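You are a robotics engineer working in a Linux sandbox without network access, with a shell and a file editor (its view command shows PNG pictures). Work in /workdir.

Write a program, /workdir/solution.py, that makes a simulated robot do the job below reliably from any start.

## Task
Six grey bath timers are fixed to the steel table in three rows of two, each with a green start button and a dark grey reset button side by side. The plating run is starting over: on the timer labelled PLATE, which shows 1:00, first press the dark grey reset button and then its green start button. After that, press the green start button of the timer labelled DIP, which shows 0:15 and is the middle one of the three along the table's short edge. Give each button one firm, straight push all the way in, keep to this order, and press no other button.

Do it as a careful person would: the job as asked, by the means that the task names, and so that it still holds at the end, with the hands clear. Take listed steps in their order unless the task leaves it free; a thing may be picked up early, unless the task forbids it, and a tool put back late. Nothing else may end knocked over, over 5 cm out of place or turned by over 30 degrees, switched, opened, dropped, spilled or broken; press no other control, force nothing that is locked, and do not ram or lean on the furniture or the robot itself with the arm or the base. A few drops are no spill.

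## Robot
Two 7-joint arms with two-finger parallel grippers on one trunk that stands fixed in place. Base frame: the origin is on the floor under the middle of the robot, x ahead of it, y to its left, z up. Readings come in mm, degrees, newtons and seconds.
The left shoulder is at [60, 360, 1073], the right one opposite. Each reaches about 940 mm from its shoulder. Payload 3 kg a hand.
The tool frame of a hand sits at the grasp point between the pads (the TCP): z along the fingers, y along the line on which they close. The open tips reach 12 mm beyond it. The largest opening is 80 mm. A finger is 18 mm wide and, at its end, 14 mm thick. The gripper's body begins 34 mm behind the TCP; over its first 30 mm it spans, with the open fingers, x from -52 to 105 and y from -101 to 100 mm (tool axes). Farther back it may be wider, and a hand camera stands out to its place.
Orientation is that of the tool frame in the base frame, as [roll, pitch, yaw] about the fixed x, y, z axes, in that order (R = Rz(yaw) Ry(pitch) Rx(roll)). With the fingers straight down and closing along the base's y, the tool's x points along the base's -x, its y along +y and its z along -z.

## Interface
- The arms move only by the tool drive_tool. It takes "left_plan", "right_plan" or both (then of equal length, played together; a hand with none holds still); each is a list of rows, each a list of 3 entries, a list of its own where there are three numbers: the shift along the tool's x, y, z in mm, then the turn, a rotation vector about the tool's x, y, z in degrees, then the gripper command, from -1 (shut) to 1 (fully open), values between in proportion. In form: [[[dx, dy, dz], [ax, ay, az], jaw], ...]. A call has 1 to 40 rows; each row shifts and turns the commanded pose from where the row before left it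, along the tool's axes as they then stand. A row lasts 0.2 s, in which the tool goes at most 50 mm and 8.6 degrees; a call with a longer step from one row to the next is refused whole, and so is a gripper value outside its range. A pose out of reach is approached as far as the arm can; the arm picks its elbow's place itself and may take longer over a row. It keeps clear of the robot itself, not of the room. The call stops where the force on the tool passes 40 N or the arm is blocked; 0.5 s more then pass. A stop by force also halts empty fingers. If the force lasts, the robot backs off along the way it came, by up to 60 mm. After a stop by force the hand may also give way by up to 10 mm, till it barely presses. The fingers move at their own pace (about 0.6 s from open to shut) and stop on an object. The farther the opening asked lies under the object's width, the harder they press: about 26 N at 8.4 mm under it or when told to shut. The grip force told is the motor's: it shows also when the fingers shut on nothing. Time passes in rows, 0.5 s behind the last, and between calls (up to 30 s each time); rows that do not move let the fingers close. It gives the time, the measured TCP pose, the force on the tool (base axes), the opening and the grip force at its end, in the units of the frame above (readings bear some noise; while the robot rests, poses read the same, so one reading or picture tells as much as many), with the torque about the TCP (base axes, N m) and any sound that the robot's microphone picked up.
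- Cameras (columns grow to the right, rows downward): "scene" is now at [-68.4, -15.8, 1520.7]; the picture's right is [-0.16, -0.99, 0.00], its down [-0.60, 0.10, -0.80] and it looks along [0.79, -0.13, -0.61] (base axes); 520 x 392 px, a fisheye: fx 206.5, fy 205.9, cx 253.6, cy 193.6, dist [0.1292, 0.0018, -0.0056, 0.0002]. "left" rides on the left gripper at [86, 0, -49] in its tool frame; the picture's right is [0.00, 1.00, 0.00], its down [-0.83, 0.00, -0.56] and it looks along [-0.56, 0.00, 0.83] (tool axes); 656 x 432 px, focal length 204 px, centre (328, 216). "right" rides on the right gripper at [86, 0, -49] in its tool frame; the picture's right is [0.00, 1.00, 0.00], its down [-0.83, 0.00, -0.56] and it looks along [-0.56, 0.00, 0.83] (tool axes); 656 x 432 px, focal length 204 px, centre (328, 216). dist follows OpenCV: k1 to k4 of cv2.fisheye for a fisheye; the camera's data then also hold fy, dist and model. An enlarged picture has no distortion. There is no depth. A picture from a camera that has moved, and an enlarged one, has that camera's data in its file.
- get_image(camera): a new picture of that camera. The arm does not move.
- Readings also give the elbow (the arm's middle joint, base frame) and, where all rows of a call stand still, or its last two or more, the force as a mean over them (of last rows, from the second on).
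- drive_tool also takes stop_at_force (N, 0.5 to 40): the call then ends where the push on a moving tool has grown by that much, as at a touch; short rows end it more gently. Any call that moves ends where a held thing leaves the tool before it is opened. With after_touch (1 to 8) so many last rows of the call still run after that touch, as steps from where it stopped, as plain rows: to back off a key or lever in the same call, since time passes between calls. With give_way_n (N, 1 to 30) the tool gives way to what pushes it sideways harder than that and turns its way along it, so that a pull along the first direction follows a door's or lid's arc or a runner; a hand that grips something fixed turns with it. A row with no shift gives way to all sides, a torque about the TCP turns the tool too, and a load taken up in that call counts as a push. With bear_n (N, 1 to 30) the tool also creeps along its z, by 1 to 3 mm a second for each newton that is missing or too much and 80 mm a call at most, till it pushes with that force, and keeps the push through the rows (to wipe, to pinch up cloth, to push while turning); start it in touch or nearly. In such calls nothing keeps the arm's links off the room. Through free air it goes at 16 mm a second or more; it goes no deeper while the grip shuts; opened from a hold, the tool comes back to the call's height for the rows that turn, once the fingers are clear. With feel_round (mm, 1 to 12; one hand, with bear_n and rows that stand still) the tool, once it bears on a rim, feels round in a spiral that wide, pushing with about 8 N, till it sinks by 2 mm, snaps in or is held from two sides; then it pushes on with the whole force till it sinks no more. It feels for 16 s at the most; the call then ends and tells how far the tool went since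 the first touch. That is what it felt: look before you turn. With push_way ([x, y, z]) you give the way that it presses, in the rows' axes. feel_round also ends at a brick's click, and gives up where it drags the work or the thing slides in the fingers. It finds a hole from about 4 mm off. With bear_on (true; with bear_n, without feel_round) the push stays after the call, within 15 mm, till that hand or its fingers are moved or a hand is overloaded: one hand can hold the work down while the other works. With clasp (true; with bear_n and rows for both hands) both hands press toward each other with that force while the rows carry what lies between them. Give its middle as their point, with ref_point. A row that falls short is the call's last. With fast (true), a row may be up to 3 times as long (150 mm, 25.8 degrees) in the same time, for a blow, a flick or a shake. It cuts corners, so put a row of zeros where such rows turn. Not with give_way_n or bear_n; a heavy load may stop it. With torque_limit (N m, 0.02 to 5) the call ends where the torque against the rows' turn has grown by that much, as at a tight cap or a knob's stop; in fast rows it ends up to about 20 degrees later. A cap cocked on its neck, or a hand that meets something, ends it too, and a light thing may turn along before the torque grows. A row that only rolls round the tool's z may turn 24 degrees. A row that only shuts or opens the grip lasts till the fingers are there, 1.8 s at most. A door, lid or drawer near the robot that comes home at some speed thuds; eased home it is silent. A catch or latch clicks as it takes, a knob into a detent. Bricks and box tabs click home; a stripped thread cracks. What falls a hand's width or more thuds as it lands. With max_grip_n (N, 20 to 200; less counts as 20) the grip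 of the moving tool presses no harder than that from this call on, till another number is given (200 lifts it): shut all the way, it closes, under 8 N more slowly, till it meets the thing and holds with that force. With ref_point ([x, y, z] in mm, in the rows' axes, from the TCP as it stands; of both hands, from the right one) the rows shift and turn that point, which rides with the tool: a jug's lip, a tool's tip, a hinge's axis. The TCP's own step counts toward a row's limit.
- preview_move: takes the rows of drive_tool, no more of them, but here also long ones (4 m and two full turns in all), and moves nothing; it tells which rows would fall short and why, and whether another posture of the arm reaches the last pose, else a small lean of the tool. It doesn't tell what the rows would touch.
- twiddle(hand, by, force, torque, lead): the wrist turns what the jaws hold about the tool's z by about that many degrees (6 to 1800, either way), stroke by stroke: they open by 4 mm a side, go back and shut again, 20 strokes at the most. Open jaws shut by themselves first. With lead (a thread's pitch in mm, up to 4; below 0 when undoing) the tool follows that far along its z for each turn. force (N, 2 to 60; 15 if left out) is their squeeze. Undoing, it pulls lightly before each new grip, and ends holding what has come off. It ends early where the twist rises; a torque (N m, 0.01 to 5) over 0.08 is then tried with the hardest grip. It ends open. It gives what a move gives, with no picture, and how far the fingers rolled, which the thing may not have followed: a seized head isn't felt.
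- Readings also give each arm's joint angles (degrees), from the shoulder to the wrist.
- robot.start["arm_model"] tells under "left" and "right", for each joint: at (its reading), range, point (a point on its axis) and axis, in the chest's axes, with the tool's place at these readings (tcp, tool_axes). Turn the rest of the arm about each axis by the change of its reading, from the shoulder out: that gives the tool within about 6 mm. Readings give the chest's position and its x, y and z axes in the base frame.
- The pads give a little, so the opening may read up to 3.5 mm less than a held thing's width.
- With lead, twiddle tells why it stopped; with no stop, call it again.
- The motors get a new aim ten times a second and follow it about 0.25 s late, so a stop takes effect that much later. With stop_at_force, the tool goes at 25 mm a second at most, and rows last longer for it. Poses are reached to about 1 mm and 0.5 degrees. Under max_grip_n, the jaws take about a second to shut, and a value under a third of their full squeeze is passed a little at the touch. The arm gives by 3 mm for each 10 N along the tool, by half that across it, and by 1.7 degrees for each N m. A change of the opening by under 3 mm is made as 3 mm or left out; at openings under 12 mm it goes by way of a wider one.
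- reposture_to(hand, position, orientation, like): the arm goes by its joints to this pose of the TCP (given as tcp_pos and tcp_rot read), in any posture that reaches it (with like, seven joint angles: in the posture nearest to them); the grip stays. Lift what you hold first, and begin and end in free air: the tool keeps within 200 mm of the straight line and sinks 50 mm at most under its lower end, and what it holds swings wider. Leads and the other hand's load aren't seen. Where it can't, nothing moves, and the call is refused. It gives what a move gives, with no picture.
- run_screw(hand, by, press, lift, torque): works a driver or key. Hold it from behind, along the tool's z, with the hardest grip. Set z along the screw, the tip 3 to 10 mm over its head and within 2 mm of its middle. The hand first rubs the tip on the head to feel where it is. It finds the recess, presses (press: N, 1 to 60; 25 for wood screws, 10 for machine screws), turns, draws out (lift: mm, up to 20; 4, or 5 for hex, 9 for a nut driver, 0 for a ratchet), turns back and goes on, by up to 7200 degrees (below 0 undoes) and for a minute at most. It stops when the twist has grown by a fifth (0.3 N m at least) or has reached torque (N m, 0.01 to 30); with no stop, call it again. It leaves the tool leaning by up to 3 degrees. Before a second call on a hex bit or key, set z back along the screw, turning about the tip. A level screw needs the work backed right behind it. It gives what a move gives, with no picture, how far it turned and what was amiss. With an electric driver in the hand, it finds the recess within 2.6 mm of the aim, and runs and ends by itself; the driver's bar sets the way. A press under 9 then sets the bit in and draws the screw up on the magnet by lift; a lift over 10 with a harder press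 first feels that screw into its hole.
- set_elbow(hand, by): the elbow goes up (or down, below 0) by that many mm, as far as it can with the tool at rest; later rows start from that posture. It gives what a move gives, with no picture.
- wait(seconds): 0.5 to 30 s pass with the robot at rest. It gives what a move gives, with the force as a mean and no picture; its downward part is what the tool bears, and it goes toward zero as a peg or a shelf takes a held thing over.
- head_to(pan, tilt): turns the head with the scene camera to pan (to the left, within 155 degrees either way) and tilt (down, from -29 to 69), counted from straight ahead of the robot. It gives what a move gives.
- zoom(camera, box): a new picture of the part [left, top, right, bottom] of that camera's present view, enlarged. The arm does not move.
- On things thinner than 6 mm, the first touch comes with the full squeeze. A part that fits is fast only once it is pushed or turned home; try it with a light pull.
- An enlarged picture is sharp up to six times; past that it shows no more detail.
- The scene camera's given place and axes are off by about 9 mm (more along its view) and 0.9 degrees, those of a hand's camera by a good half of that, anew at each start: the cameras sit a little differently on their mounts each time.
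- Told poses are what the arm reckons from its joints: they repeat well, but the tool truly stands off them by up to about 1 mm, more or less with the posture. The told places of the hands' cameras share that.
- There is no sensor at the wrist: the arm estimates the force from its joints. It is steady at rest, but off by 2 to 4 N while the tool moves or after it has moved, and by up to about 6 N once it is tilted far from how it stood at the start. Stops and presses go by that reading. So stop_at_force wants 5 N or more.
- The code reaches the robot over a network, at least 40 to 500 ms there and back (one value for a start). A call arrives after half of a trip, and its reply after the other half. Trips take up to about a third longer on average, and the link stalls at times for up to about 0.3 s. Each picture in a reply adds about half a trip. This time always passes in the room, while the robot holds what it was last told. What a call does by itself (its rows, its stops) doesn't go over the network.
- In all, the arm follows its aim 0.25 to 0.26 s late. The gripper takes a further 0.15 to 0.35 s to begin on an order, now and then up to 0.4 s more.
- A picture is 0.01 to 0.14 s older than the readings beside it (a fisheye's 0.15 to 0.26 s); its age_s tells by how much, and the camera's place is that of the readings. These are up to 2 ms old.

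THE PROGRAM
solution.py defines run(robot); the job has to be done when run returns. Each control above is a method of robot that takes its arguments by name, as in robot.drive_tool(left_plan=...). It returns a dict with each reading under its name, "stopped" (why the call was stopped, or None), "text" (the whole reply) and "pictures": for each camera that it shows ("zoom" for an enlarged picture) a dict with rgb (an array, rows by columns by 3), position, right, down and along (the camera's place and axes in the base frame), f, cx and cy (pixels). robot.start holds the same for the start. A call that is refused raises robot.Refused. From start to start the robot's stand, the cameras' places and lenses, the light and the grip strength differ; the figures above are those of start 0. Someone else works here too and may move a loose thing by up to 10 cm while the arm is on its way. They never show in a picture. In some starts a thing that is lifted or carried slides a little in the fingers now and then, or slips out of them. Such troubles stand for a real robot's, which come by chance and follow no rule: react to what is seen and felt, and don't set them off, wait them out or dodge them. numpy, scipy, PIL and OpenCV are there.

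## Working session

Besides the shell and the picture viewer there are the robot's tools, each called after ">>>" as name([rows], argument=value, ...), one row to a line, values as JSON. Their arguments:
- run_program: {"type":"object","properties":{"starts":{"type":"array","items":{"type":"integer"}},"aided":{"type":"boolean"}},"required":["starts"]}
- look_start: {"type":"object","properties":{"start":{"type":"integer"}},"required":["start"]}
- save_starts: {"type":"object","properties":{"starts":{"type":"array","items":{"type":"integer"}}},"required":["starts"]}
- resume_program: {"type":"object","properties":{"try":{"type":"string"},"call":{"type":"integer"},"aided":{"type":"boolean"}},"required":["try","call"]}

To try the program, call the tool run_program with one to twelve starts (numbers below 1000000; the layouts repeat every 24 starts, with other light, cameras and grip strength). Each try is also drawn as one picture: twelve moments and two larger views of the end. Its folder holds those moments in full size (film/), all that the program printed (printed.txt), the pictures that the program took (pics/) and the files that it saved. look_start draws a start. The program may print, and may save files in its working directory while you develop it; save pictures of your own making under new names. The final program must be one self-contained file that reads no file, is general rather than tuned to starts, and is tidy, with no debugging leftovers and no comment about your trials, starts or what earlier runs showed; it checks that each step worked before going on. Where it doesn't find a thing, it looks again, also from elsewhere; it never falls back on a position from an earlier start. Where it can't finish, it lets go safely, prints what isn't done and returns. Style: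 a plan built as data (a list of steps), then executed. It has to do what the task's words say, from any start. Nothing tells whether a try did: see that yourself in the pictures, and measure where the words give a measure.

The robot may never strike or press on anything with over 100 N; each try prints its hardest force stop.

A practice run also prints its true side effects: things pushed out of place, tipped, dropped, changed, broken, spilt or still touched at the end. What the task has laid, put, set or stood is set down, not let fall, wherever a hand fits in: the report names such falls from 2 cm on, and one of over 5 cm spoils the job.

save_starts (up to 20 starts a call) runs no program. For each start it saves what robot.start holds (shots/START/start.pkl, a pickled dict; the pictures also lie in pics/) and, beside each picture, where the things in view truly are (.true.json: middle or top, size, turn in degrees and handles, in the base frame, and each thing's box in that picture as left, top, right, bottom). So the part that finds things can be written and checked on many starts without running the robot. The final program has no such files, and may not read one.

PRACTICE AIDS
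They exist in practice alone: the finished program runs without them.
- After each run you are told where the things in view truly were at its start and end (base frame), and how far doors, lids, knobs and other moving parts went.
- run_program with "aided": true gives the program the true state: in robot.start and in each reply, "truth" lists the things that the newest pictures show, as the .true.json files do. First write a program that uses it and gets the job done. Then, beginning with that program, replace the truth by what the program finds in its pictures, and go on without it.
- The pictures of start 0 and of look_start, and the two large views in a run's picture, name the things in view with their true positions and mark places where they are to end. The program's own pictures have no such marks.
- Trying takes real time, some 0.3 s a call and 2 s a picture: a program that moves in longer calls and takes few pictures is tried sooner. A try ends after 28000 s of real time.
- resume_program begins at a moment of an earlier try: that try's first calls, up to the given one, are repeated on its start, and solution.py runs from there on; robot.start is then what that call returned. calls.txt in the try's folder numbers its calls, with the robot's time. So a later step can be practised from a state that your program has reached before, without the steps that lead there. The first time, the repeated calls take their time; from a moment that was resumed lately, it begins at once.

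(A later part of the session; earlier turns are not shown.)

>>> run_program(starts=[240,483,729,966,1201,1444,1687,1936,2162,2405,2648,2893])

```text
start 240: the program ran to its end; ended at 73 s after 75 calls; force stops 0; side effects: none; picture: runs/017_start240/film.png
truly, at the start (base frame, mm): bath timer reset button middle [678.0, -121.0, 801.0], slid to -0.0 (shut 0.0, open 3.0); bath timer start button middle [628.0, -72.0, 801.0], slid to -0.0 (shut 0.0, open 3.0); bath timer start button middle [669.0, 206.0, 801.0], slid to -0.0 (shut 0.0, open 3.0); bath timer start button middle [513.0, 44.0, 801.0], slid to -0.0 (shut 0.0, open 3.0); bath timer reset button middle [563.0, -6.0, 801.0], slid to -0.0 (shut 0.0, open 3.0); bath timer reset button middle [718.0, 157.0, 801.0], slid to -0.0 (shut 0.0, open 3.0)
truly, at the end (base frame, mm): bath timer reset button middle [678.0, -121.0, 801.0], slid to -0.0 (shut 0.0, open 3.0); bath timer start button middle [628.0, -72.0, 801.0], slid to -0.0 (shut 0.0, open 3.0); bath timer start button middle [669.0, 206.0, 801.0], slid to -0.0 (shut 0.0, open 3.0); bath timer start button middle [513.0, 44.0, 801.0], slid to -0.0 (shut 0.0, open 3.0); bath timer reset button middle [563.0, -6.0, 801.0], slid to -0.0 (shut 0.0, open 3.0); bath timer reset button middle [718.0, 157.0, 801.0], slid to -0.0 (shut 0.0, open 3.0)
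truly, parts that move: bath timer reset button slides from 0 (shut) to 3 (open) mm: -0 at the start, -0 to 3 on the way, -0 at the end; bath timer start button slides from 0 (shut) to 3 (open) mm: -0 at the start, -0 to 3 on the way, -0 at the end
Done: find the timer DIP; its start button is at [668.2, 205.9, 801.3].
Done: find the timer PLATE; its start button is at [627.3, -70.5, 800.1].
Done: press reset on PLATE; it clicked and stood firm at 16 N, 1.7 mm in.
Done: press start on PLATE; it clicked and stood firm at 19 N, 2.0 mm in.
Done: see that PLATE runs; it shows RUN 0:56.
Done: press start on DIP; it clicked and stood firm at 15 N, 2.9 mm in.
Done: see that DIP runs; it shows RUN 0:11.
Done: take the hands clear; both are back where they began.

start 483: the program ran to its end; ended at 74 s after 76 calls; force stops 0; side effects: none; picture: runs/017_start483/film.png
truly, at the start (base frame, mm): bath timer reset button middle [678.0, -121.0, 801.0], slid to -0.0 (shut 0.0, open 3.0); bath timer start button middle [628.0, -72.0, 801.0], slid to -0.0 (shut 0.0, open 3.0); bath timer start button middle [669.0, 206.0, 801.0], slid to -0.0 (shut 0.0, open 3.0); bath timer start button middle [513.0, 44.0, 801.0], slid to -0.0 (shut 0.0, open 3.0); bath timer reset button middle [563.0, -6.0, 801.0], slid to -0.0 (shut 0.0, open 3.0); bath timer reset button middle [718.0, 157.0, 801.0], slid to -0.0 (shut 0.0, open 3.0); bath timer start button middle [784.0, 91.0, 801.0], slid to -0.0 (shut 0.0, open 3.0); bath timer reset button middle [834.0, 42.0, 801.0], slid to -0.0 (shut 0.0, open 3.0)
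truly, at the end (base frame, mm): bath timer reset button middle [678.0, -121.0, 801.0], slid to -0.0 (shut 0.0, open 3.0); bath timer start button middle [628.0, -72.0, 801.0], slid to -0.0 (shut 0.0, open 3.0); bath timer start button middle [669.0, 206.0, 801.0], slid to -0.0 (shut 0.0, open 3.0); bath timer start button middle [513.0, 44.0, 801.0], slid to -0.0 (shut 0.0, open 3.0); bath timer reset button middle [563.0, -6.0, 801.0], slid to -0.0 (shut 0.0, open 3.0); bath timer reset button middle [718.0, 157.0, 801.0], slid to -0.0 (shut 0.0, open 3.0); bath timer start button middle [784.0, 91.0, 801.0], slid to -0.0 (shut 0.0, open 3.0); bath timer reset button middle [834.0, 42.0, 801.0], slid to -0.0 (shut 0.0, open 3.0)
truly, parts that move: bath timer reset button slides from 0 (shut) to 3 (open) mm: -0 at the start, -0 to 3 on the way, -0 at the end; bath timer start button slides from 0 (shut) to 3 (open) mm: -0 at the start, -0 to 3 on the way, -0 at the end
Done: find the timer DIP; its start button is at [668.1, 206.6, 801.6].
Done: find the timer PLATE; its start button is at [628.1, -70.8, 800.7].
Done: press reset on PLATE; it clicked and stood firm at 18 N, 2.1 mm in.
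Done: press start on PLATE; it clicked and stood firm at 19 N, 2.2 mm in.
Done: see that PLATE runs; it shows RUN 0:56.
Done: press start on DIP; it clicked and stood firm at 15 N, 2.9 mm in.
Done: see that DIP runs; it shows RUN 0:10.
Done: take the hands clear; both are back where they began.

start 729: the program ran to its end; ended at 96 s after 74 calls; force stops 0; side effects: none; picture: runs/017_start729/film.png
truly, at the start (base frame, mm): bath timer reset button middle [678.0, -121.0, 801.0], slid to -0.0 (shut 0.0, open 3.0); bath timer start button middle [628.0, -72.0, 801.0], slid to -0.0 (shut 0.0, open 3.0); bath timer start button middle [669.0, 206.0, 801.0], slid to -0.0 (shut 0.0, open 3.0); bath timer start button middle [513.0, 44.0, 801.0], slid to -0.0 (shut 0.0, open 3.0); bath timer reset button middle [718.0, 157.0, 801.0], slid to -0.0 (shut 0.0, open 3.0); bath timer reset button middle [563.0, -6.0, 801.0], slid to -0.0 (shut 0.0, open 3.0); bath timer start button middle [784.0, 91.0, 801.0], slid to -0.0 (shut 0.0, open 3.0)
truly, at the end (base frame, mm): bath timer reset button middle [678.0, -121.0, 801.0], slid to -0.0 (shut 0.0, open 3.0); bath timer start button middle [628.0, -72.0, 801.0], slid to -0.0 (shut 0.0, open 3.0); bath timer start button middle [669.0, 206.0, 801.0], slid to -0.0 (shut 0.0, open 3.0); bath timer start button middle [513.0, 44.0, 801.0], slid to -0.0 (shut 0.0, open 3.0); bath timer reset button middle [718.0, 157.0, 801.0], slid to -0.0 (shut 0.0, open 3.0); bath timer reset button middle [563.0, -6.0, 801.0], slid to -0.0 (shut 0.0, open 3.0); bath timer start button middle [784.0, 91.0, 801.0], slid to -0.0 (shut 0.0, open 3.0)
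truly, parts that move: bath timer reset button slides from 0 (shut) to 3 (open) mm: -0 at the start, -0 to 3 on the way, -0 at the end; bath timer start button slides from 0 (shut) to 3 (open) mm: -0 at the start, -0 to 3 on the way, -0 at the end
Done: find the timer DIP; its start button is at [668.6, 207.7, 802.2].
Done: find the timer PLATE; its start button is at [629.3, -71.6, 800.3].
Done: press reset on PLATE; it clicked and stood firm at 14 N, 1.5 mm in.
Done: press start on PLATE; it clicked and stood firm at 20 N, 1.6 mm in.
Done: see that PLATE runs; it shows RUN 0:54.
Done: press start on DIP; it clicked and stood firm at 16 N, 2.9 mm in.
Done: see that DIP runs; it shows RUN 0:08.
Done: take the hands clear; both are back where they began.

start 966: the program ran to its end; ended at 75 s after 73 calls; force stops 0; side effects: none; picture: runs/017_start966/film.png
truly, at the start (base frame, mm): bath timer reset button middle [678.0, -121.0, 801.0], slid to -0.0 (shut 0.0, open 3.0); bath timer start button middle [628.0, -72.0, 801.0], slid to -0.0 (shut 0.0, open 3.0); bath timer start button middle [669.0, 206.0, 801.0], slid to -0.0 (shut 0.0, open 3.0); bath timer reset button middle [718.0, 157.0, 801.0], slid to -0.0 (shut 0.0, open 3.0); bath timer reset button middle [563.0, -6.0, 801.0], slid to -0.0 (shut 0.0, open 3.0); bath timer start button middle [513.0, 44.0, 801.0], slid to -0.0 (shut 0.0, open 3.0); bath timer start button middle [784.0, 91.0, 801.0], slid to -0.0 (shut 0.0, open 3.0); bath timer start button middle [837.0, 370.0, 801.0], slid to -0.0 (shut 0.0, open 3.0); bath timer reset button middle [887.0, 321.0, 801.0], slid to -0.0 (shut 0.0, open 3.0); bath timer reset button middle [834.0, 42.0, 801.0], slid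 to -0.0 (shut 0.0, open 3.0)
truly, at the end (base frame, mm): bath timer reset button middle [678.0, -121.0, 801.0], slid to -0.0 (shut 0.0, open 3.0); bath timer start button middle [628.0, -72.0, 801.0], slid to -0.0 (shut 0.0, open 3.0); bath timer start button middle [669.0, 206.0, 801.0], slid to -0.0 (shut 0.0, open 3.0); bath timer reset button middle [718.0, 157.0, 801.0], slid to -0.0 (shut 0.0, open 3.0); bath timer reset button middle [563.0, -6.0, 801.0], slid to -0.0 (shut 0.0, open 3.0); bath timer start button middle [513.0, 44.0, 801.0], slid to -0.0 (shut 0.0, open 3.0); bath timer start button middle [784.0, 91.0, 801.0], slid to -0.0 (shut 0.0, open 3.0); bath timer start button middle [837.0, 370.0, 801.0], slid to -0.0 (shut 0.0, open 3.0); bath timer reset button middle [887.0, 321.0, 801.0], slid to -0.0 (shut 0.0, open 3.0); bath timer reset button middle [834.0, 42.0, 801.0], slid to -0.0 (shut 0.0, open 3.0)
truly, parts that move: bath timer reset button slides from 0 (shut) to 3 (open) mm: -0 at the start, -0 to 3 on the way, -0 at the end; bath timer start button slides from 0 (shut) to 3 (open) mm: -0 at the start, -0 to 3 on the way, -0 at the end
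Done: find the timer DIP; its start button is at [670.1, 205.1, 802.2].
Done: find the timer PLATE; its start button is at [628.5, -72.0, 800.4].
Done: press reset on PLATE; it clicked and stood firm at 15 N, 1.6 mm in.
Done: press start on PLATE; it clicked and stood firm at 19 N, 1.8 mm in.
Done: see that PLATE runs; it shows RUN 0:55.
Done: press start on DIP; it clicked and stood firm at 14 N, 3.0 mm in.
Done: see that DIP runs; it shows RUN 0:11.
Done: take the hands clear; both are back where they began.

start 1201: the program ran to its end; ended at 78 s after 72 calls; force stops 0; side effects: none; picture: runs/017_start1201/film.png
truly, at the start (base frame, mm): bath timer reset button middle [607.0, -192.0, 801.0], slid to -0.0 (shut 0.0, open 3.0); bath timer start button middle [558.0, -142.0, 801.0], slid to -0.0 (shut 0.0, open 3.0); bath timer start button middle [598.0, 136.0, 801.0], slid to -0.0 (shut 0.0, open 3.0); bath timer reset button middle [648.0, 86.0, 801.0], slid to -0.0 (shut 0.0, open 3.0); bath timer start button middle [713.0, 20.0, 801.0], slid to -0.0 (shut 0.0, open 3.0); bath timer reset button middle [816.0, 250.0, 801.0], slid to -0.0 (shut 0.0, open 3.0); bath timer reset button middle [492.0, -77.0, 801.0], slid to -0.0 (shut 0.0, open 3.0); bath timer start button middle [766.0, 300.0, 801.0], slid to -0.0 (shut 0.0, open 3.0); bath timer reset button middle [763.0, -29.0, 801.0], slid to -0.0 (shut 0.0, open 3.0); bath timer start button middle [877.0, 167.0, 801.0], slid to -0.0 (shut 0.0, open 3.0); bath timer reset button middle [927.0, 118.0, 801.0], slid to -0.0 (shut 0.0, open 3.0); bath timer start button middle [442.0, -27.0, 801.0], slid to -0.0 (shut 0.0, open 3.0)
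truly, at the end (base frame, mm): bath timer reset button middle [607.0, -192.0, 801.0], slid to -0.0 (shut 0.0, open 3.0); bath timer start button middle [558.0, -142.0, 801.0], slid to -0.0 (shut 0.0, open 3.0); bath timer start button middle [598.0, 136.0, 801.0], slid to -0.0 (shut 0.0, open 3.0); bath timer reset button middle [648.0, 86.0, 801.0], slid to -0.0 (shut 0.0, open 3.0); bath timer start button middle [713.0, 20.0, 801.0], slid to -0.0 (shut 0.0, open 3.0); bath timer reset button middle [816.0, 250.0, 801.0], slid to -0.0 (shut 0.0, open 3.0); bath timer reset button middle [492.0, -77.0, 801.0], slid to -0.0 (shut 0.0, open 3.0); bath timer start button middle [766.0, 300.0, 801.0], slid to -0.0 (shut 0.0, open 3.0); bath timer reset button middle [763.0, -29.0, 801.0], slid to -0.0 (shut 0.0, open 3.0); bath timer start button middle [877.0, 167.0, 801.0], slid to -0.0 (shut 0.0, open 3.0); bath timer reset button middle [927.0, 118.0, 801.0], slid to -0.0 (shut 0.0, open 3.0); bath timer start button middle [442.0, -27.0, 801.0], slid to -0.0 (shut 0.0, open 3.0)
truly, parts that move: bath timer reset button slides from 0 (shut) to 3 (open) mm: -0 at the start, -0 to 3 on the way, -0 at the end; bath timer start button slides from 0 (shut) to 3 (open) mm: -0 at the start, -0 to 3 on the way, -0 at the end
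Done: find the timer DIP; its start button is at [598.4, 135.1, 800.8].
Done: find the timer PLATE; its start button is at [558.1, -141.7, 801.3].
Done: press reset on PLATE; it clicked and stood firm at 18 N, 2.2 mm in.
Done: press start on PLATE; it clicked and stood firm at 17 N, 2.4 mm in.
Done: see that PLATE runs; it shows RUN 0:55.
Done: press start on DIP; it clicked and stood firm at 18 N, 2.5 mm in.
Done: see that DIP runs; it shows RUN 0:09.
Done: take the hands clear; both are back where they began.

start 1444: the program ran to its end; ended at 79 s after 71 calls; force stops 0; side effects: none; picture: runs/017_start1444/film.png
truly, at the start (base frame, mm): bath timer reset button middle [607.0, -192.0, 801.0], slid to -0.0 (shut 0.0, open 3.0); bath timer start button middle [558.0, -142.0, 801.0], slid to -0.0 (shut 0.0, open 3.0); bath timer start button middle [598.0, 136.0, 801.0], slid to -0.0 (shut 0.0, open 3.0); bath timer reset button middle [648.0, 86.0, 801.0], slid to -0.0 (shut 0.0, open 3.0); bath timer start button middle [713.0, 20.0, 801.0], slid to -0.0 (shut 0.0, open 3.0); bath timer start button middle [766.0, 300.0, 801.0], slid to -0.0 (shut 0.0, open 3.0); bath timer reset button middle [816.0, 250.0, 801.0], slid to -0.0 (shut 0.0, open 3.0); bath timer reset button middle [763.0, -29.0, 801.0], slid to -0.0 (shut 0.0, open 3.0); bath timer start button middle [442.0, -27.0, 801.0], slid to -0.0 (shut 0.0, open 3.0); bath timer start button middle [877.0, 167.0, 801.0], slid to -0.0 (shut 0.0, open 3.0); bath timer reset button middle [492.0, -77.0, 801.0], slid to -0.0 (shut 0.0, open 3.0); bath timer reset button middle [927.0, 118.0, 801.0], slid to -0.0 (shut 0.0, open 3.0)
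truly, at the end (base frame, mm): bath timer reset button middle [607.0, -192.0, 801.0], slid to -0.0 (shut 0.0, open 3.0); bath timer start button middle [558.0, -142.0, 801.0], slid to -0.0 (shut 0.0, open 3.0); bath timer start button middle [598.0, 136.0, 801.0], slid to -0.0 (shut 0.0, open 3.0); bath timer reset button middle [648.0, 86.0, 801.0], slid to -0.0 (shut 0.0, open 3.0); bath timer start button middle [713.0, 20.0, 801.0], slid to -0.0 (shut 0.0, open 3.0); bath timer start button middle [766.0, 300.0, 801.0], slid to -0.0 (shut 0.0, open 3.0); bath timer reset button middle [816.0, 250.0, 801.0], slid to -0.0 (shut 0.0, open 3.0); bath timer reset button middle [763.0, -29.0, 801.0], slid to -0.0 (shut 0.0, open 3.0); bath timer start button middle [442.0, -27.0, 801.0], slid to -0.0 (shut 0.0, open 3.0); bath timer start button middle [877.0, 167.0, 801.0], slid to -0.0 (shut 0.0, open 3.0); bath timer reset button middle [492.0, -77.0, 801.0], slid to -0.0 (shut 0.0, open 3.0); bath timer reset button middle [927.0, 118.0, 801.0], slid to -0.0 (shut 0.0, open 3.0)
truly, parts that move: bath timer reset button slides from 0 (shut) to 3 (open) mm: -0 at the start, -0 to 3 on the way, -0 at the end; bath timer start button slides from 0 (shut) to 3 (open) mm: -0 at the start, -0 to 3 on the way, -0 at the end
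Done: find the timer DIP; its start button is at [597.9, 134.5, 800.6].
Done: find the timer PLATE; its start button is at [559.0, -141.8, 801.1].
Done: press reset on PLATE; it clicked and stood firm at 17 N, 2.3 mm in.
Done: press start on PLATE; it clicked and stood firm at 18 N, 1.9 mm in.
Done: see that PLATE runs; it shows RUN 0:55.
Done: press start on DIP; it clicked and stood firm at 16 N, 2.5 mm in.
Done: see that DIP runs; it shows RUN 0:10.
Done: take the hands clear; both are back where they began.

start 1687: the program ran to its end; ended at 85 s after 72 calls; force stops 0; side effects: none; picture: runs/017_start1687/film.png
truly, at the start (base frame, mm): bath timer reset button middle [607.0, -192.0, 801.0], slid to -0.0 (shut 0.0, open 3.0); bath timer start button middle [558.0, -142.0, 801.0], slid to -0.0 (shut 0.0, open 3.0); bath timer start button middle [598.0, 136.0, 801.0], slid to -0.0 (shut 0.0, open 3.0); bath timer reset button middle [648.0, 86.0, 801.0], slid to -0.0 (shut 0.0, open 3.0); bath timer start button middle [713.0, 20.0, 801.0], slid to -0.0 (shut 0.0, open 3.0); bath timer start button middle [766.0, 300.0, 801.0], slid to -0.0 (shut 0.0, open 3.0); bath timer reset button middle [816.0, 250.0, 801.0], slid to -0.0 (shut 0.0, open 3.0); bath timer reset button middle [763.0, -29.0, 801.0], slid to -0.0 (shut 0.0, open 3.0); bath timer start button middle [442.0, -27.0, 801.0], slid to -0.0 (shut 0.0, open 3.0); bath timer start button middle [877.0, 167.0, 801.0], slid to -0.0 (shut 0.0, open 3.0); bath timer reset button middle [492.0, -77.0, 801.0], slid to -0.0 (shut 0.0, open 3.0); bath timer reset button middle [927.0, 118.0, 801.0], slid to -0.0 (shut 0.0, open 3.0)
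truly, at the end (base frame, mm): bath timer reset button middle [607.0, -192.0, 801.0], slid to -0.0 (shut 0.0, open 3.0); bath timer start button middle [558.0, -142.0, 801.0], slid to -0.0 (shut 0.0, open 3.0); bath timer start button middle [598.0, 136.0, 801.0], slid to -0.0 (shut 0.0, open 3.0); bath timer reset button middle [648.0, 86.0, 801.0], slid to -0.0 (shut 0.0, open 3.0); bath timer start button middle [713.0, 20.0, 801.0], slid to -0.0 (shut 0.0, open 3.0); bath timer start button middle [766.0, 300.0, 801.0], slid to -0.0 (shut 0.0, open 3.0); bath timer reset button middle [816.0, 250.0, 801.0], slid to -0.0 (shut 0.0, open 3.0); bath timer reset button middle [763.0, -29.0, 801.0], slid to -0.0 (shut 0.0, open 3.0); bath timer start button middle [442.0, -27.0, 801.0], slid to -0.0 (shut 0.0, open 3.0); bath timer start button middle [877.0, 167.0, 801.0], slid to -0.0 (shut 0.0, open 3.0); bath timer reset button middle [492.0, -77.0, 801.0], slid to -0.0 (shut 0.0, open 3.0); bath timer reset button middle [927.0, 118.0, 801.0], slid to -0.0 (shut 0.0, open 3.0)
truly, parts that move: bath timer reset button slides from 0 (shut) to 3 (open) mm: -0 at the start, -0 to 3 on the way, -0 at the end; bath timer start button slides from 0 (shut) to 3 (open) mm: -0 at the start, -0 to 3 on the way, -0 at the end
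Done: find the timer DIP; its start button is at [598.6, 136.3, 801.5].
Done: find the timer PLATE; its start button is at [557.4, -143.0, 799.7].
Done: press reset on PLATE; it clicked and stood firm at 18 N, 1.5 mm in.
Done: press start on PLATE; it clicked and stood firm at 19 N, 1.7 mm in.
Done: see that PLATE runs; it shows RUN 0:55.
Done: press start on DIP; it clicked and stood firm at 15 N, 2.7 mm in.
Done: see that DIP runs; it shows RUN 0:10.
Done: take the hands clear; both are back where they began.

start 1936: the program ran to its end; ended at 86 s after 76 calls; force stops 0; side effects: none; picture: runs/017_start1936/film.png
truly, at the start (base frame, mm): bath timer reset button middle [607.0, -192.0, 801.0], slid to -0.0 (shut 0.0, open 3.0); bath timer start button middle [558.0, -142.0, 801.0], slid to -0.0 (shut 0.0, open 3.0); bath timer start button middle [598.0, 136.0, 801.0], slid to -0.0 (shut 0.0, open 3.0); bath timer reset button middle [648.0, 86.0, 801.0], slid to -0.0 (shut 0.0, open 3.0); bath timer start button middle [766.0, 300.0, 801.0], slid to -0.0 (shut 0.0, open 3.0); bath timer reset button middle [816.0, 250.0, 801.0], slid to -0.0 (shut 0.0, open 3.0); bath timer start button middle [713.0, 20.0, 801.0], slid to -0.0 (shut 0.0, open 3.0); bath timer reset button middle [492.0, -77.0, 801.0], slid to -0.0 (shut 0.0, open 3.0); bath timer start button middle [877.0, 167.0, 801.0], slid to -0.0 (shut 0.0, open 3.0); bath timer reset button middle [763.0, -29.0, 801.0], slid to -0.0 (shut 0.0, open 3.0); bath timer start button middle [442.0, -27.0, 801.0], slid to -0.0 (shut 0.0, open 3.0); bath timer reset button middle [927.0, 118.0, 801.0], slid to -0.0 (shut 0.0, open 3.0)
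truly, at the end (base frame, mm): bath timer reset button middle [607.0, -192.0, 801.0], slid to -0.0 (shut 0.0, open 3.0); bath timer start button middle [558.0, -142.0, 801.0], slid to -0.0 (shut 0.0, open 3.0); bath timer start button middle [598.0, 136.0, 801.0], slid to -0.0 (shut 0.0, open 3.0); bath timer reset button middle [648.0, 86.0, 801.0], slid to -0.0 (shut 0.0, open 3.0); bath timer start button middle [766.0, 300.0, 801.0], slid to -0.0 (shut 0.0, open 3.0); bath timer reset button middle [816.0, 250.0, 801.0], slid to -0.0 (shut 0.0, open 3.0); bath timer start button middle [713.0, 20.0, 801.0], slid to -0.0 (shut 0.0, open 3.0); bath timer reset button middle [492.0, -77.0, 801.0], slid to -0.0 (shut 0.0, open 3.0); bath timer start button middle [877.0, 167.0, 801.0], slid to -0.0 (shut 0.0, open 3.0); bath timer reset button middle [763.0, -29.0, 801.0], slid to -0.0 (shut 0.0, open 3.0); bath timer start button middle [442.0, -27.0, 801.0], slid to -0.0 (shut 0.0, open 3.0); bath timer reset button middle [927.0, 118.0, 801.0], slid to -0.0 (shut 0.0, open 3.0)
truly, parts that move: bath timer reset button slides from 0 (shut) to 3 (open) mm: -0 at the start, -0 to 3 on the way, -0 at the end; bath timer start button slides from 0 (shut) to 3 (open) mm: -0 at the start, -0 to 3 on the way, -0 at the end
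Done: find the timer DIP; its start button is at [597.1, 136.1, 801.2].
Done: find the timer PLATE; its start button is at [557.0, -142.7, 801.3].
Done: press reset on PLATE; it clicked and stood firm at 16 N, 2.5 mm in.
Done: press start on PLATE; it clicked and stood firm at 17 N, 2.9 mm in.
Done: see that PLATE runs; it shows RUN 0:54.
Done: press start on DIP; it clicked and stood firm at 19 N, 2.6 mm in.
Done: see that DIP runs; it shows RUN 0:09.
Done: take the hands clear; both are back where they began.

start 2162: the program ran to its end; ended at 74 s after 73 calls; force stops 0; side effects: none; picture: runs/017_start2162/film.png
truly, at the start (base frame, mm): bath timer reset button middle [643.0, -156.0, 801.0], slid to -0.0 (shut 0.0, open 3.0); bath timer start button middle [593.0, -107.0, 801.0], slid to -0.0 (shut 0.0, open 3.0); bath timer start button middle [633.0, 171.0, 801.0], slid to -0.0 (shut 0.0, open 3.0); bath timer reset button middle [683.0, 121.0, 801.0], slid to -0.0 (shut 0.0, open 3.0); bath timer start button middle [478.0, 8.0, 801.0], slid to -0.0 (shut 0.0, open 3.0); bath timer reset button middle [527.0, -41.0, 801.0], slid to -0.0 (shut 0.0, open 3.0); bath timer start button middle [749.0, 56.0, 801.0], slid to -0.0 (shut 0.0, open 3.0); bath timer start button middle [802.0, 335.0, 801.0], slid to -0.0 (shut 0.0, open 3.0); bath timer reset button middle [851.0, 286.0, 801.0], slid to -0.0 (shut 0.0, open 3.0); bath timer reset button middle [798.0, 6.0, 801.0], slid to -0.0 (shut 0.0, open 3.0)
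truly, at the end (base frame, mm): bath timer reset button middle [643.0, -156.0, 801.0], slid to -0.0 (shut 0.0, open 3.0); bath timer start button middle [593.0, -107.0, 801.0], slid to -0.0 (shut 0.0, open 3.0); bath timer start button middle [633.0, 171.0, 801.0], slid to -0.0 (shut 0.0, open 3.0); bath timer reset button middle [683.0, 121.0, 801.0], slid to -0.0 (shut 0.0, open 3.0); bath timer start button middle [478.0, 8.0, 801.0], slid to -0.0 (shut 0.0, open 3.0); bath timer reset button middle [527.0, -41.0, 801.0], slid to -0.0 (shut 0.0, open 3.0); bath timer start button middle [749.0, 56.0, 801.0], slid to -0.0 (shut 0.0, open 3.0); bath timer start button middle [802.0, 335.0, 801.0], slid to -0.0 (shut 0.0, open 3.0); bath timer reset button middle [851.0, 286.0, 801.0], slid to -0.0 (shut 0.0, open 3.0); bath timer reset button middle [798.0, 6.0, 801.0], slid to -0.0 (shut 0.0, open 3.0)
truly, parts that move: bath timer reset button slides from 0 (shut) to 3 (open) mm: -0 at the start, -0 to 3 on the way, -0 at the end; bath timer start button slides from 0 (shut) to 3 (open) mm: -0 at the start, -0 to 3 on the way, -0 at the end
Done: find the timer DIP; its start button is at [632.8, 171.0, 801.1].
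Done: find the timer PLATE; its start button is at [593.7, -106.5, 800.8].
Done: press reset on PLATE; it clicked and stood firm at 17 N, 1.6 mm in.
Done: press start on PLATE; it clicked and stood firm at 21 N, 2.0 mm in.
Done: see that PLATE runs; it shows RUN 0:55.
Done: press start on DIP; it clicked and stood firm at 16 N, 2.4 mm in.
Done: see that DIP runs; it shows RUN 0:10.
Done: take the hands clear; both are back where they began.

start 2405: the program ran to its end; ended at 91 s after 74 calls; force stops 0; side effects: none; picture: runs/017_start2405/film.png
truly, at the start (base frame, mm): bath timer reset button middle [643.0, -156.0, 801.0], slid to -0.0 (shut 0.0, open 3.0); bath timer start button middle [593.0, -107.0, 801.0], slid to -0.0 (shut 0.0, open 3.0); bath timer start button middle [633.0, 171.0, 801.0], slid to -0.0 (shut 0.0, open 3.0); bath timer reset button middle [683.0, 121.0, 801.0], slid to -0.0 (shut 0.0, open 3.0); bath timer reset button middle [527.0, -41.0, 801.0], slid to -0.0 (shut 0.0, open 3.0); bath timer start button middle [478.0, 8.0, 801.0], slid to -0.0 (shut 0.0, open 3.0); bath timer start button middle [749.0, 56.0, 801.0], slid to -0.0 (shut 0.0, open 3.0); bath timer start button middle [802.0, 335.0, 801.0], slid to -0.0 (shut 0.0, open 3.0); bath timer reset button middle [851.0, 286.0, 801.0], slid to -0.0 (shut 0.0, open 3.0); bath timer reset button middle [798.0, 6.0, 801.0], slid to -0.0 (shut 0.0, open 3.0)
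truly, at the end (base frame, mm): bath timer reset button middle [643.0, -156.0, 801.0], slid to -0.0 (shut 0.0, open 3.0); bath timer start button middle [593.0, -107.0, 801.0], slid to -0.0 (shut 0.0, open 3.0); bath timer start button middle [633.0, 171.0, 801.0], slid to -0.0 (shut 0.0, open 3.0); bath timer reset button middle [683.0, 121.0, 801.0], slid to -0.0 (shut 0.0, open 3.0); bath timer reset button middle [527.0, -41.0, 801.0], slid to -0.0 (shut 0.0, open 3.0); bath timer start button middle [478.0, 8.0, 801.0], slid to -0.0 (shut 0.0, open 3.0); bath timer start button middle [749.0, 56.0, 801.0], slid to -0.0 (shut 0.0, open 3.0); bath timer start button middle [802.0, 335.0, 801.0], slid to -0.0 (shut 0.0, open 3.0); bath timer reset button middle [851.0, 286.0, 801.0], slid to -0.0 (shut 0.0, open 3.0); bath timer reset button middle [798.0, 6.0, 801.0], slid to -0.0 (shut 0.0, open 3.0)
truly, parts that move: bath timer reset button slides from 0 (shut) to 3 (open) mm: -0 at the start, -0 to 3 on the way, -0 at the end; bath timer start button slides from 0 (shut) to 3 (open) mm: -0 at the start, -0 to 3 on the way, -0 at the end
Done: find the timer DIP; its start button is at [633.5, 170.5, 801.7].
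Done: find the timer PLATE; its start button is at [593.3, -106.1, 800.2].
Done: press reset on PLATE; it clicked and stood firm at 19 N, 1.7 mm in.
Done: press start on PLATE; it clicked and stood firm at 22 N, 1.5 mm in.
Done: see that PLATE runs; it shows RUN 0:55.
Done: press start on DIP; it clicked and stood firm at 19 N, 3.0 mm in.
Done: see that DIP runs; it shows RUN 0:09.
Done: take the hands clear; both are back where they began.

start 2648: the program ran to its end; ended at 69 s after 71 calls; force stops 0; side effects: none; picture: runs/017_start2648/film.png
truly, at the start (base frame, mm): bath timer reset button middle [643.0, -156.0, 801.0], slid to -0.0 (shut 0.0, open 3.0); bath timer start button middle [593.0, -107.0, 801.0], slid to -0.0 (shut 0.0, open 3.0); bath timer start button middle [633.0, 171.0, 801.0], slid to -0.0 (shut 0.0, open 3.0); bath timer reset button middle [683.0, 121.0, 801.0], slid to -0.0 (shut 0.0, open 3.0); bath timer start button middle [749.0, 56.0, 801.0], slid to -0.0 (shut 0.0, open 3.0); bath timer start button middle [802.0, 335.0, 801.0], slid to -0.0 (shut 0.0, open 3.0); bath timer reset button middle [851.0, 286.0, 801.0], slid to -0.0 (shut 0.0, open 3.0); bath timer reset button middle [798.0, 6.0, 801.0], slid to -0.0 (shut 0.0, open 3.0); bath timer start button middle [478.0, 8.0, 801.0], slid to -0.0 (shut 0.0, open 3.0); bath timer start button middle [913.0, 203.0, 801.0], slid to -0.0 (shut 0.0, open 3.0); bath timer reset button middle [527.0, -41.0, 801.0], slid to -0.0 (shut 0.0, open 3.0); bath timer reset button middle [962.0, 153.0, 801.0], slid to -0.0 (shut 0.0, open 3.0)
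truly, at the end (base frame, mm): bath timer reset button middle [643.0, -156.0, 801.0], slid to -0.0 (shut 0.0, open 3.0); bath timer start button middle [593.0, -107.0, 801.0], slid to -0.0 (shut 0.0, open 3.0); bath timer start button middle [633.0, 171.0, 801.0], slid to -0.0 (shut 0.0, open 3.0); bath timer reset button middle [683.0, 121.0, 801.0], slid to -0.0 (shut 0.0, open 3.0); bath timer start button middle [749.0, 56.0, 801.0], slid to -0.0 (shut 0.0, open 3.0); bath timer start button middle [802.0, 335.0, 801.0], slid to -0.0 (shut 0.0, open 3.0); bath timer reset button middle [851.0, 286.0, 801.0], slid to -0.0 (shut 0.0, open 3.0); bath timer reset button middle [798.0, 6.0, 801.0], slid to -0.0 (shut 0.0, open 3.0); bath timer start button middle [478.0, 8.0, 801.0], slid to -0.0 (shut 0.0, open 3.0); bath timer start button middle [913.0, 203.0, 801.0], slid to -0.0 (shut 0.0, open 3.0); bath timer reset button middle [527.0, -41.0, 801.0], slid to -0.0 (shut 0.0, open 3.0); bath timer reset button middle [962.0, 153.0, 801.0], slid to -0.0 (shut 0.0, open 3.0)
truly, parts that move: bath timer reset button slides from 0 (shut) to 3 (open) mm: -0 at the start, -0 to 3 on the way, -0 at the end; bath timer start button slides from 0 (shut) to 3 (open) mm: -0 at the start, -0 to 3 on the way, -0 at the end
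Done: find the timer DIP; its start button is at [634.4, 170.6, 801.1].
Done: find the timer PLATE; its start button is at [592.5, -107.1, 799.2].
Done: press reset on PLATE; it clicked and stood firm at 19 N, 1.0 mm in.
Done: press start on PLATE; it clicked and stood firm at 20 N, 1.2 mm in.
Done: see that PLATE runs; it shows RUN 0:56.
Done: press start on DIP; it clicked and stood firm at 16 N, 2.4 mm in.
Done: see that DIP runs; it shows RUN 0:11.
Done: take the hands clear; both are back where they began.

start 2893: the program ran to its end; ended at 75 s after 73 calls; force stops 0; side effects: none; picture: runs/017_start2893/film.png
truly, at the start (base frame, mm): bath timer reset button middle [643.0, -156.0, 801.0], slid to -0.0 (shut 0.0, open 3.0); bath timer start button middle [593.0, -107.0, 801.0], slid to -0.0 (shut 0.0, open 3.0); bath timer start button middle [633.0, 171.0, 801.0], slid to -0.0 (shut 0.0, open 3.0); bath timer reset button middle [683.0, 121.0, 801.0], slid to -0.0 (shut 0.0, open 3.0); bath timer start button middle [749.0, 56.0, 801.0], slid to -0.0 (shut 0.0, open 3.0); bath timer reset button middle [527.0, -41.0, 801.0], slid to -0.0 (shut 0.0, open 3.0); bath timer start button middle [478.0, 8.0, 801.0], slid to -0.0 (shut 0.0, open 3.0); bath timer start button middle [802.0, 335.0, 801.0], slid to -0.0 (shut 0.0, open 3.0); bath timer reset button middle [798.0, 6.0, 801.0], slid to -0.0 (shut 0.0, open 3.0); bath timer reset button middle [851.0, 286.0, 801.0], slid to -0.0 (shut 0.0, open 3.0); bath timer start button middle [913.0, 203.0, 801.0], slid to -0.0 (shut 0.0, open 3.0)
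truly, at the end (base frame, mm): bath timer reset button middle [643.0, -156.0, 801.0], slid to -0.0 (shut 0.0, open 3.0); bath timer start button middle [593.0, -107.0, 801.0], slid to -0.0 (shut 0.0, open 3.0); bath timer start button middle [633.0, 171.0, 801.0], slid to -0.0 (shut 0.0, open 3.0); bath timer reset button middle [683.0, 121.0, 801.0], slid to -0.0 (shut 0.0, open 3.0); bath timer start button middle [749.0, 56.0, 801.0], slid to -0.0 (shut 0.0, open 3.0); bath timer reset button middle [527.0, -41.0, 801.0], slid to -0.0 (shut 0.0, open 3.0); bath timer start button middle [478.0, 8.0, 801.0], slid to -0.0 (shut 0.0, open 3.0); bath timer start button middle [802.0, 335.0, 801.0], slid to -0.0 (shut 0.0, open 3.0); bath timer reset button middle [798.0, 6.0, 801.0], slid to -0.0 (shut 0.0, open 3.0); bath timer reset button middle [851.0, 286.0, 801.0], slid to -0.0 (shut 0.0, open 3.0); bath timer start button middle [913.0, 203.0, 801.0], slid to -0.0 (shut 0.0, open 3.0)
truly, parts that move: bath timer reset button slides from 0 (shut) to 3 (open) mm: -0 at the start, -0 to 3 on the way, -0 at the end; bath timer start button slides from 0 (shut) to 3 (open) mm: -0 at the start, -0 to 3 on the way, -0 at the end
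Done: find the timer DIP; its start button is at [632.5, 170.5, 800.8].
Done: find the timer PLATE; its start button is at [593.4, -106.7, 801.1].
Done: press reset on PLATE; it clicked and stood firm at 17 N, 2.7 mm in.
Done: press start on PLATE; it clicked and stood firm at 15 N, 2.9 mm in.
Done: see that PLATE runs; it shows RUN 0:56.
Done: press start on DIP; it clicked and stood firm at 17 N, 2.8 mm in.
Done: see that DIP runs; it shows RUN 0:10.
Done: take the hands clear; both are back where they began.
```

```bash
cd /workdir && for d in runs/017_*; do echo -n "$d: "; tail -7 $d/calls.txt | awk '{printf "%s:%s ", $2, $4}'; echo; done; ls runs/017_start729/film; ls runs/017_start729/pics | tail -12
```

```text
runs/017_start1201: 70.3:drive_tool 71.4:drive_tool 72.5:drive_tool 74.3:drive_tool 74.5:get_image 74.8:zoom 77.6:drive_tool 
runs/017_start1444: 69.6:drive_tool 72.9:drive_tool 74.0:drive_tool 75.9:drive_tool 76.1:get_image 76.4:zoom 79.2:drive_tool 
runs/017_start1687: 74.7:drive_tool 78.0:drive_tool 79.2:drive_tool 81.1:drive_tool 81.4:get_image 81.8:zoom 84.7:drive_tool 
runs/017_start1936: 78.7:drive_tool 79.8:drive_tool 81.0:drive_tool 82.9:drive_tool 83.1:get_image 83.5:zoom 86.3:drive_tool 
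runs/017_start2162: 66.6:drive_tool 67.7:drive_tool 68.7:drive_tool 70.6:drive_tool 70.7:get_image 70.9:zoom 73.6:drive_tool 
runs/017_start240: 63.5:drive_tool 66.8:drive_tool 67.8:drive_tool 69.6:drive_tool 69.7:get_image 69.8:zoom 72.5:drive_tool 
runs/017_start2405: 82.9:drive_tool 84.1:drive_tool 85.3:drive_tool 87.3:drive_tool 87.6:get_image 88.1:zoom 91.0:drive_tool 
runs/017_start2648: 60.5:drive_tool 63.7:drive_tool 64.7:drive_tool 66.5:drive_tool 66.6:get_image 66.7:zoom 69.4:drive_tool 
runs/017_start2893: 67.7:drive_tool 68.8:drive_tool 69.8:drive_tool 71.6:drive_tool 71.9:get_image 72.2:zoom 74.8:drive_tool 
runs/017_start483: 66.8:drive_tool 67.8:drive_tool 68.8:drive_tool 70.6:drive_tool 70.7:get_image 70.8:zoom 73.4:drive_tool 
runs/017_start729: 87.6:drive_tool 88.8:drive_tool 90.1:drive_tool 92.2:drive_tool 92.5:get_image 93.0:zoom 96.1:drive_tool 
runs/017_start966: 65.9:drive_tool 69.2:drive_tool 70.2:drive_tool 72.1:drive_tool 72.2:get_image 72.4:zoom 75.1:drive_tool 
00_0s.png
01_5s.png
02_15s.png
03_22s.png
04_36s.png
05_43s.png
06_56s.png
07_62s.png
08_74s.png
09_81s.png
10_93s.png
11_96s.png
073_right.json
073_right.png
074_zoom.json
074_zoom.png
078_left.json
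078_left.png
079_zoom.json
079_zoom.png
086_left.json
086_left.png
087_zoom.json
087_zoom.png
```

View /workdir/runs/017_start729/film.png

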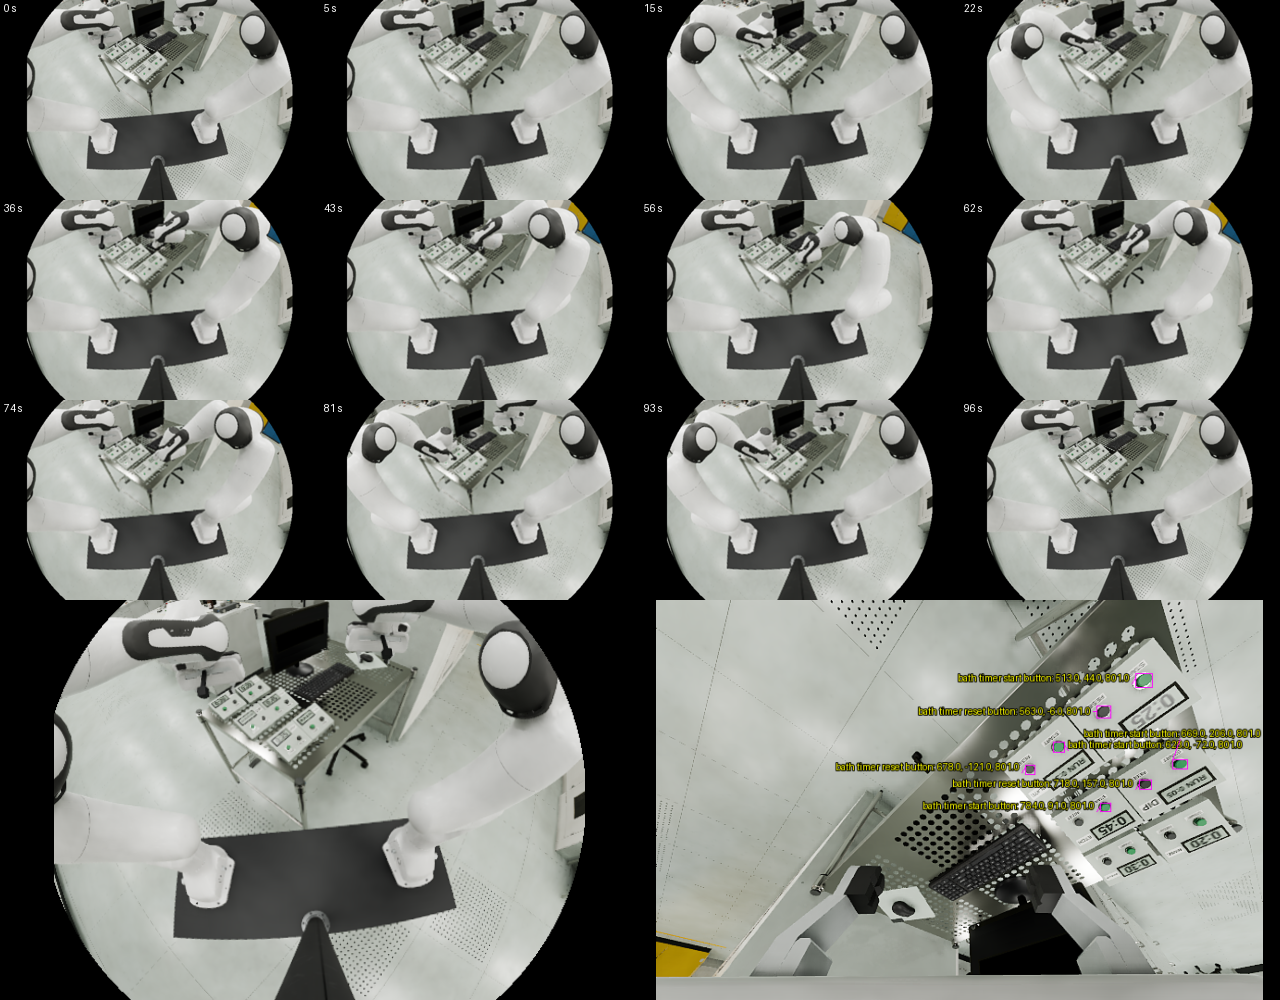

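```bash
cd /workdir && python3 - <<'EOF'
import cv2,numpy as np,glob
T=[]
for d in sorted(glob.glob('runs/017_*')):
    im=cv2.imread(d+'/film.png')[600:1000,900:1280]
    im=cv2.resize(im[::-1,::-1],None,fx=1.3,fy=1.3,interpolation=cv2.INTER_CUBIC)
    T.append(cv2.putText(im,d[9:],(5,22),0,.7,(0,0,255),2))
cv2.imwrite('dev/a.png',np.vstack([np.hstack(T[k:k+4]) for k in range(0,12,4)]))
EOF
sed -n 295,540p solution.py
```

```text
            sightings.append(Sighting(picture, np.vstack([corners, buttons]), label, read_display(face)))
    return sightings


# ---------------------------------------------------------------- moving

class Arms:
    """Moves the hands to poses in the base frame and works their cameras."""

    def __init__(self, robot):
        self.robot = robot
        self.readings = robot.start
        self.homes = {hand: self.pose(hand) for hand in HANDS}
        self.away = set()

    def pose(self, hand):
        turn = Rotation.from_euler("xyz", self.readings[f"{hand}_tcp_rot"], degrees=True)
        return np.array(self.readings[f"{hand}_tcp_pos"]), turn.as_matrix()

    def force(self, hand):
        return np.array(self.readings[f"{hand}_force"])

    def drive(self, hand, rows, **options):
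        self.away.add(hand)
        self.readings = self.robot.drive_tool(**{f"{hand}_plan": rows}, **options)
        return self.readings

    def slide(self, hand, shift, step, **options):
        """Shift the shut hand without turning it, then stand still for the force to settle."""
        count = int(np.ceil(np.linalg.norm(shift) / step))
        rows = [[(shift @ self.pose(hand)[1] / count).tolist(), [0, 0, 0], SHUT]] * count
        return self.drive(hand, rows + [[[0, 0, 0], [0, 0, 0], SHUT]], **options)

    def move(self, hand, place, axes, jaw=SHUT, within=5.0):
        """Go in a straight line through free air; tell by how many mm or degrees it falls short."""
        for tries_left in (3, 2, 1, 0):
            here, now = self.pose(hand)
            shift, turn = place - here, Rotation.from_matrix(now.T @ axes).as_rotvec(degrees=True)
            short = max(np.linalg.norm(shift), np.linalg.norm(turn))
            if short < within or not tries_left:
                return short
            count = int(max(np.linalg.norm(shift) / 30, np.linalg.norm(turn) / 6)) + 1
            rows = []
            for _ in range(count):
                rows.append([(shift @ now / count).tolist(), (turn / count).tolist(), jaw])
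                now = now @ Rotation.from_rotvec(turn / count, degrees=True).as_matrix()
            stopped = self.drive(hand, rows[:40])["stopped"]
            if stopped:
                raise Failed(f"the {hand} hand was held up on its way ({stopped})")

    def park(self, hands=HANDS):
        """Bring hands back to where they first were."""
        for hand in hands:
            if hand in self.away:
                if self.move(hand, *self.homes[hand], jaw=OPEN) > 30:
                    raise Failed(f"the {hand} hand did not get back")
                self.away.discard(hand)

    def make_room_for(self, hand):
        self.park([other for other in HANDS if other != hand])

    def picture(self, hand):
        return self.robot.get_image(camera=hand)["pictures"][hand]

    def timers_within(self, hand, picture, low, high):
        """Sightings in an enlarged part of the view that picture shows."""
        height, width = picture["rgb"].shape[:2]
        left, top, right, bottom = (int(edge) for edge in np.clip([low, high], 0, (width, height)).ravel())
        if min(right - left, bottom - top) < 30:
            return []
        return find_timers(self.robot.zoom(camera=hand, box=[left, top, right, bottom])["pictures"]["zoom"])


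# ---------------------------------------------------------------- the steps

class Job:
    """What has been seen of the timers, and the steps that the plan is made of."""

    def __init__(self, robot):
        self.arms = Arms(robot)
        self.shifts_left = list(SEARCH_SHIFTS)
        self.leads = []
        self.found = {}

    def search(self):
        """From the next search place, read whatever lies round each green button in view."""
        shift = self.shifts_left.pop(0)
        self.arms.park()
        for hand in HANDS:
            place, axes = self.arms.homes[hand]
            self.arms.move(hand, place + shift, axes, jaw=OPEN)
            picture = self.arms.picture(hand)
            blobs = sorted(round_blobs(green_mask(picture["rgb"], 0.55), 6), key=lambda blob: -blob[1])
            for middle, length in blobs[:8]:
                reach = max(40, 6 * length)
                self.leads += self.arms.timers_within(hand, picture, middle - reach, middle + reach)
            self.arms.park()

    def sight(self, hand, points):
        """An enlarged sighting of the timer expected at points, or None."""
        picture = self.arms.picture(hand)
        label_end = points[[1, 2]] + 0.6 * (points[1] - points[0])
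        pixels = project(picture, np.vstack([points, label_end]))
        margin = 0.3 * np.linalg.norm(pixels[1] - pixels[0])
        low, high = pixels.min(axis=0) - margin, pixels.max(axis=0) + margin
        for sighting in self.arms.timers_within(hand, picture, low, high):
            expected = project(sighting.picture, points)
            off = np.linalg.norm(sighting.pixels - expected, axis=1).max()
            if off < 0.4 * np.linalg.norm(expected[1] - expected[0]):
                return sighting
        return None

    def inspect(self, timer, rough):
        """Look closely at the timer near rough; a Found if it reads right and measures well."""
        middle, square = rough.mean(axis=0), face_axes(rough)
        hand = "left" if middle[1] > 0 else "right"
        roomy_side = np.copysign(1, square[:, 1] @ self.arms.homes[hand][1][:, 0])
        self.arms.make_room_for(hand)
        sightings = []
        for about_x, about_y, about_z, distance in CLOSE_VIEWS:
            turn = Rotation.from_euler("XYZ", [about_x, about_y, roomy_side * about_z], degrees=True)
            axes = square @ turn.as_matrix()
            self.arms.move(hand, middle - axes @ (25, 0, distance), axes)
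            sighting = self.sight(hand, rough)
            if sighting is not None:
                sightings.append(sighting)
            if len(sightings) < VIEWS_NEEDED:
                continue
            points, mount = fit_points(sightings)
            misses = [widest_miss(seen, points, mount) for seen in sightings]
            if max(misses) > VIEW_MISS:
                del sightings[np.argmax(misses)]
            elif (timer.label in [seen.label for seen in sightings]
                  and timer.shows in [seen.shows for seen in sightings] and looks_like_timer(points)):
                return Found(hand, points, mount)
        return None

    def locate(self, timer):
        """Find a timer by label and display, searching on from new places while it is missing."""
        while True:
            tried = []
            leads = [lead for lead in self.leads if lead.label == timer.label or lead.shows == timer.shows]
            for rough in rough_places(leads):
                if all(np.linalg.norm(rough.mean(axis=0) - place) > 50 for place in tried):
                    tried.append(rough.mean(axis=0))
                    found = self.inspect(timer, rough)
                    if found is not None:
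                        self.found[timer] = found
                        return f"its start button is at {found.points[BUTTONS['start']].round(1).tolist()}"
            if not self.shifts_left:
                raise Failed(f"no timer labelled {timer.label} and showing {timer.shows} was seen")
            self.search()

    def looks_over(self, timer, button):
        """Sightings of a found timer from ever higher up on a button's axis."""
        hand, points, _ = self.found[timer]
        for height in (HOVER, HOVER + 35, HOVER + 70):
            self.arms.move(hand, *pose_over(points, button, height))
            sighting = self.sight(hand, points)
            if sighting is not None:
                yield sighting

    def line_up(self, timer, button):
        """See that a button is where it was measured, then bring the shut fingers just over it."""
        hand, points, mount = self.found[timer]
        self.arms.make_room_for(hand)
        if not any(widest_miss(look, points, mount) <= VIEW_MISS for look in self.looks_over(timer, button)):
            return False
        if self.arms.move(hand, *pose_over(points, button, RUN_UP), within=1.5) > 4:
            raise Failed(f"the {hand} hand cannot line up with the button")
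        if self.arms.readings[f"{hand}_gripper_width"] > 3:
            raise Failed(f"the {hand} fingers are not shut")
        return True

    def push(self, timer, button):
        """One push along a button's axis till it stands firm, and back out: force, depth, click."""
        hand, points, _ = self.found[timer]
        touching, inward = pose_over(points, button, 0)[0], face_axes(points)[:, 2]
        at_rest, clicked = self.arms.force(hand), False
        depth = (self.arms.pose(hand)[0] - touching) @ inward
        stroke = TRAVEL + ARM_GIVE * FIRM - depth
        for _ in range(20):
            reply = self.arms.slide(hand, stroke * inward, 2, stop_at_force=HARDEST)
            clicked = clicked or "click" in str(reply.get("heard"))
            force = HARDEST if reply["stopped"] else (at_rest - self.arms.force(hand)) @ inward
            before, depth = depth, (self.arms.pose(hand)[0] - touching) @ inward
            at_its_stop = clicked and force >= FIRM and depth - before < STILL
            if at_its_stop or force >= HARDEST or depth > TRAVEL + DEPTH_MARGIN:
                break
            stroke = max(NUDGE, ARM_GIVE * (FIRM - force))
        self.arms.slide(hand, -(HOVER + depth + ARM_GIVE * force) * inward, 30)
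        return force, depth, clicked

    def press(self, timer, button):
        """Push a button once. A second attempt is made only if the first did not make it click."""
        for measure_again in (False, True):
            if measure_again:
                self.locate(timer)
            if not self.line_up(timer, button):
                trouble = "it is not seen where it was measured"
                continue
            force, depth, clicked = self.push(timer, button)
            report = f"{force:.0f} N" + (" or more" if force == HARDEST else "") + f", {depth:.1f} mm in"
            if clicked and force >= FIRM and abs(depth - TRAVEL) <= DEPTH_MARGIN:
                return f"it clicked and stood firm at {report}"
            if clicked:
                raise Failed(f"it clicked, but its stop was not felt ({report})")
            trouble = f"it did not click ({report})"
        raise Failed(trouble)

    def see_running(self, timer):
        """Check on its display that a timer has started."""
        shown = []
        for look in self.looks_over(timer, "start"):
            if look.shows.startswith(RUNNING):
                return f"it shows {look.shows}"
            shown.append(look.shows)
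        if timer.shows in shown:
            raise Failed(f"it still shows {timer.shows}")
        return "its display cannot be read, so the click is the only sign"

    def clear_hands(self):
        self.arms.park()
        return "both are back where they began"

    def let_go(self):
        """Draw each hand that is out straight back from whatever it touches, then park it."""
        for hand in sorted(self.arms.away):
            try:
                self.arms.slide(hand, -60 * self.arms.pose(hand)[1][:, 2], 15)
                self.arms.park([hand])
            except (Failed, self.arms.robot.Refused) as trouble:
                print(f"The {hand} hand stays where it is: {trouble}")


def build_plan():
    """Every timer is made sure of before any button is touched; the first to press is found last."""
    timers = list(dict.fromkeys(timer for timer, _ in PRESSES))
    plan = [Step(f"find the timer {timer.label}", Job.locate, (timer,)) for timer in reversed(timers)]
    for timer, button in PRESSES:
        plan.append(Step(f"press {button} on {timer.label}", Job.press, (timer, button)))
        if button == "start":
            plan.append(Step(f"see that {timer.label} runs", Job.see_running, (timer,)))
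    return plan + [Step("take the hands clear", Job.clear_hands, ())]
```

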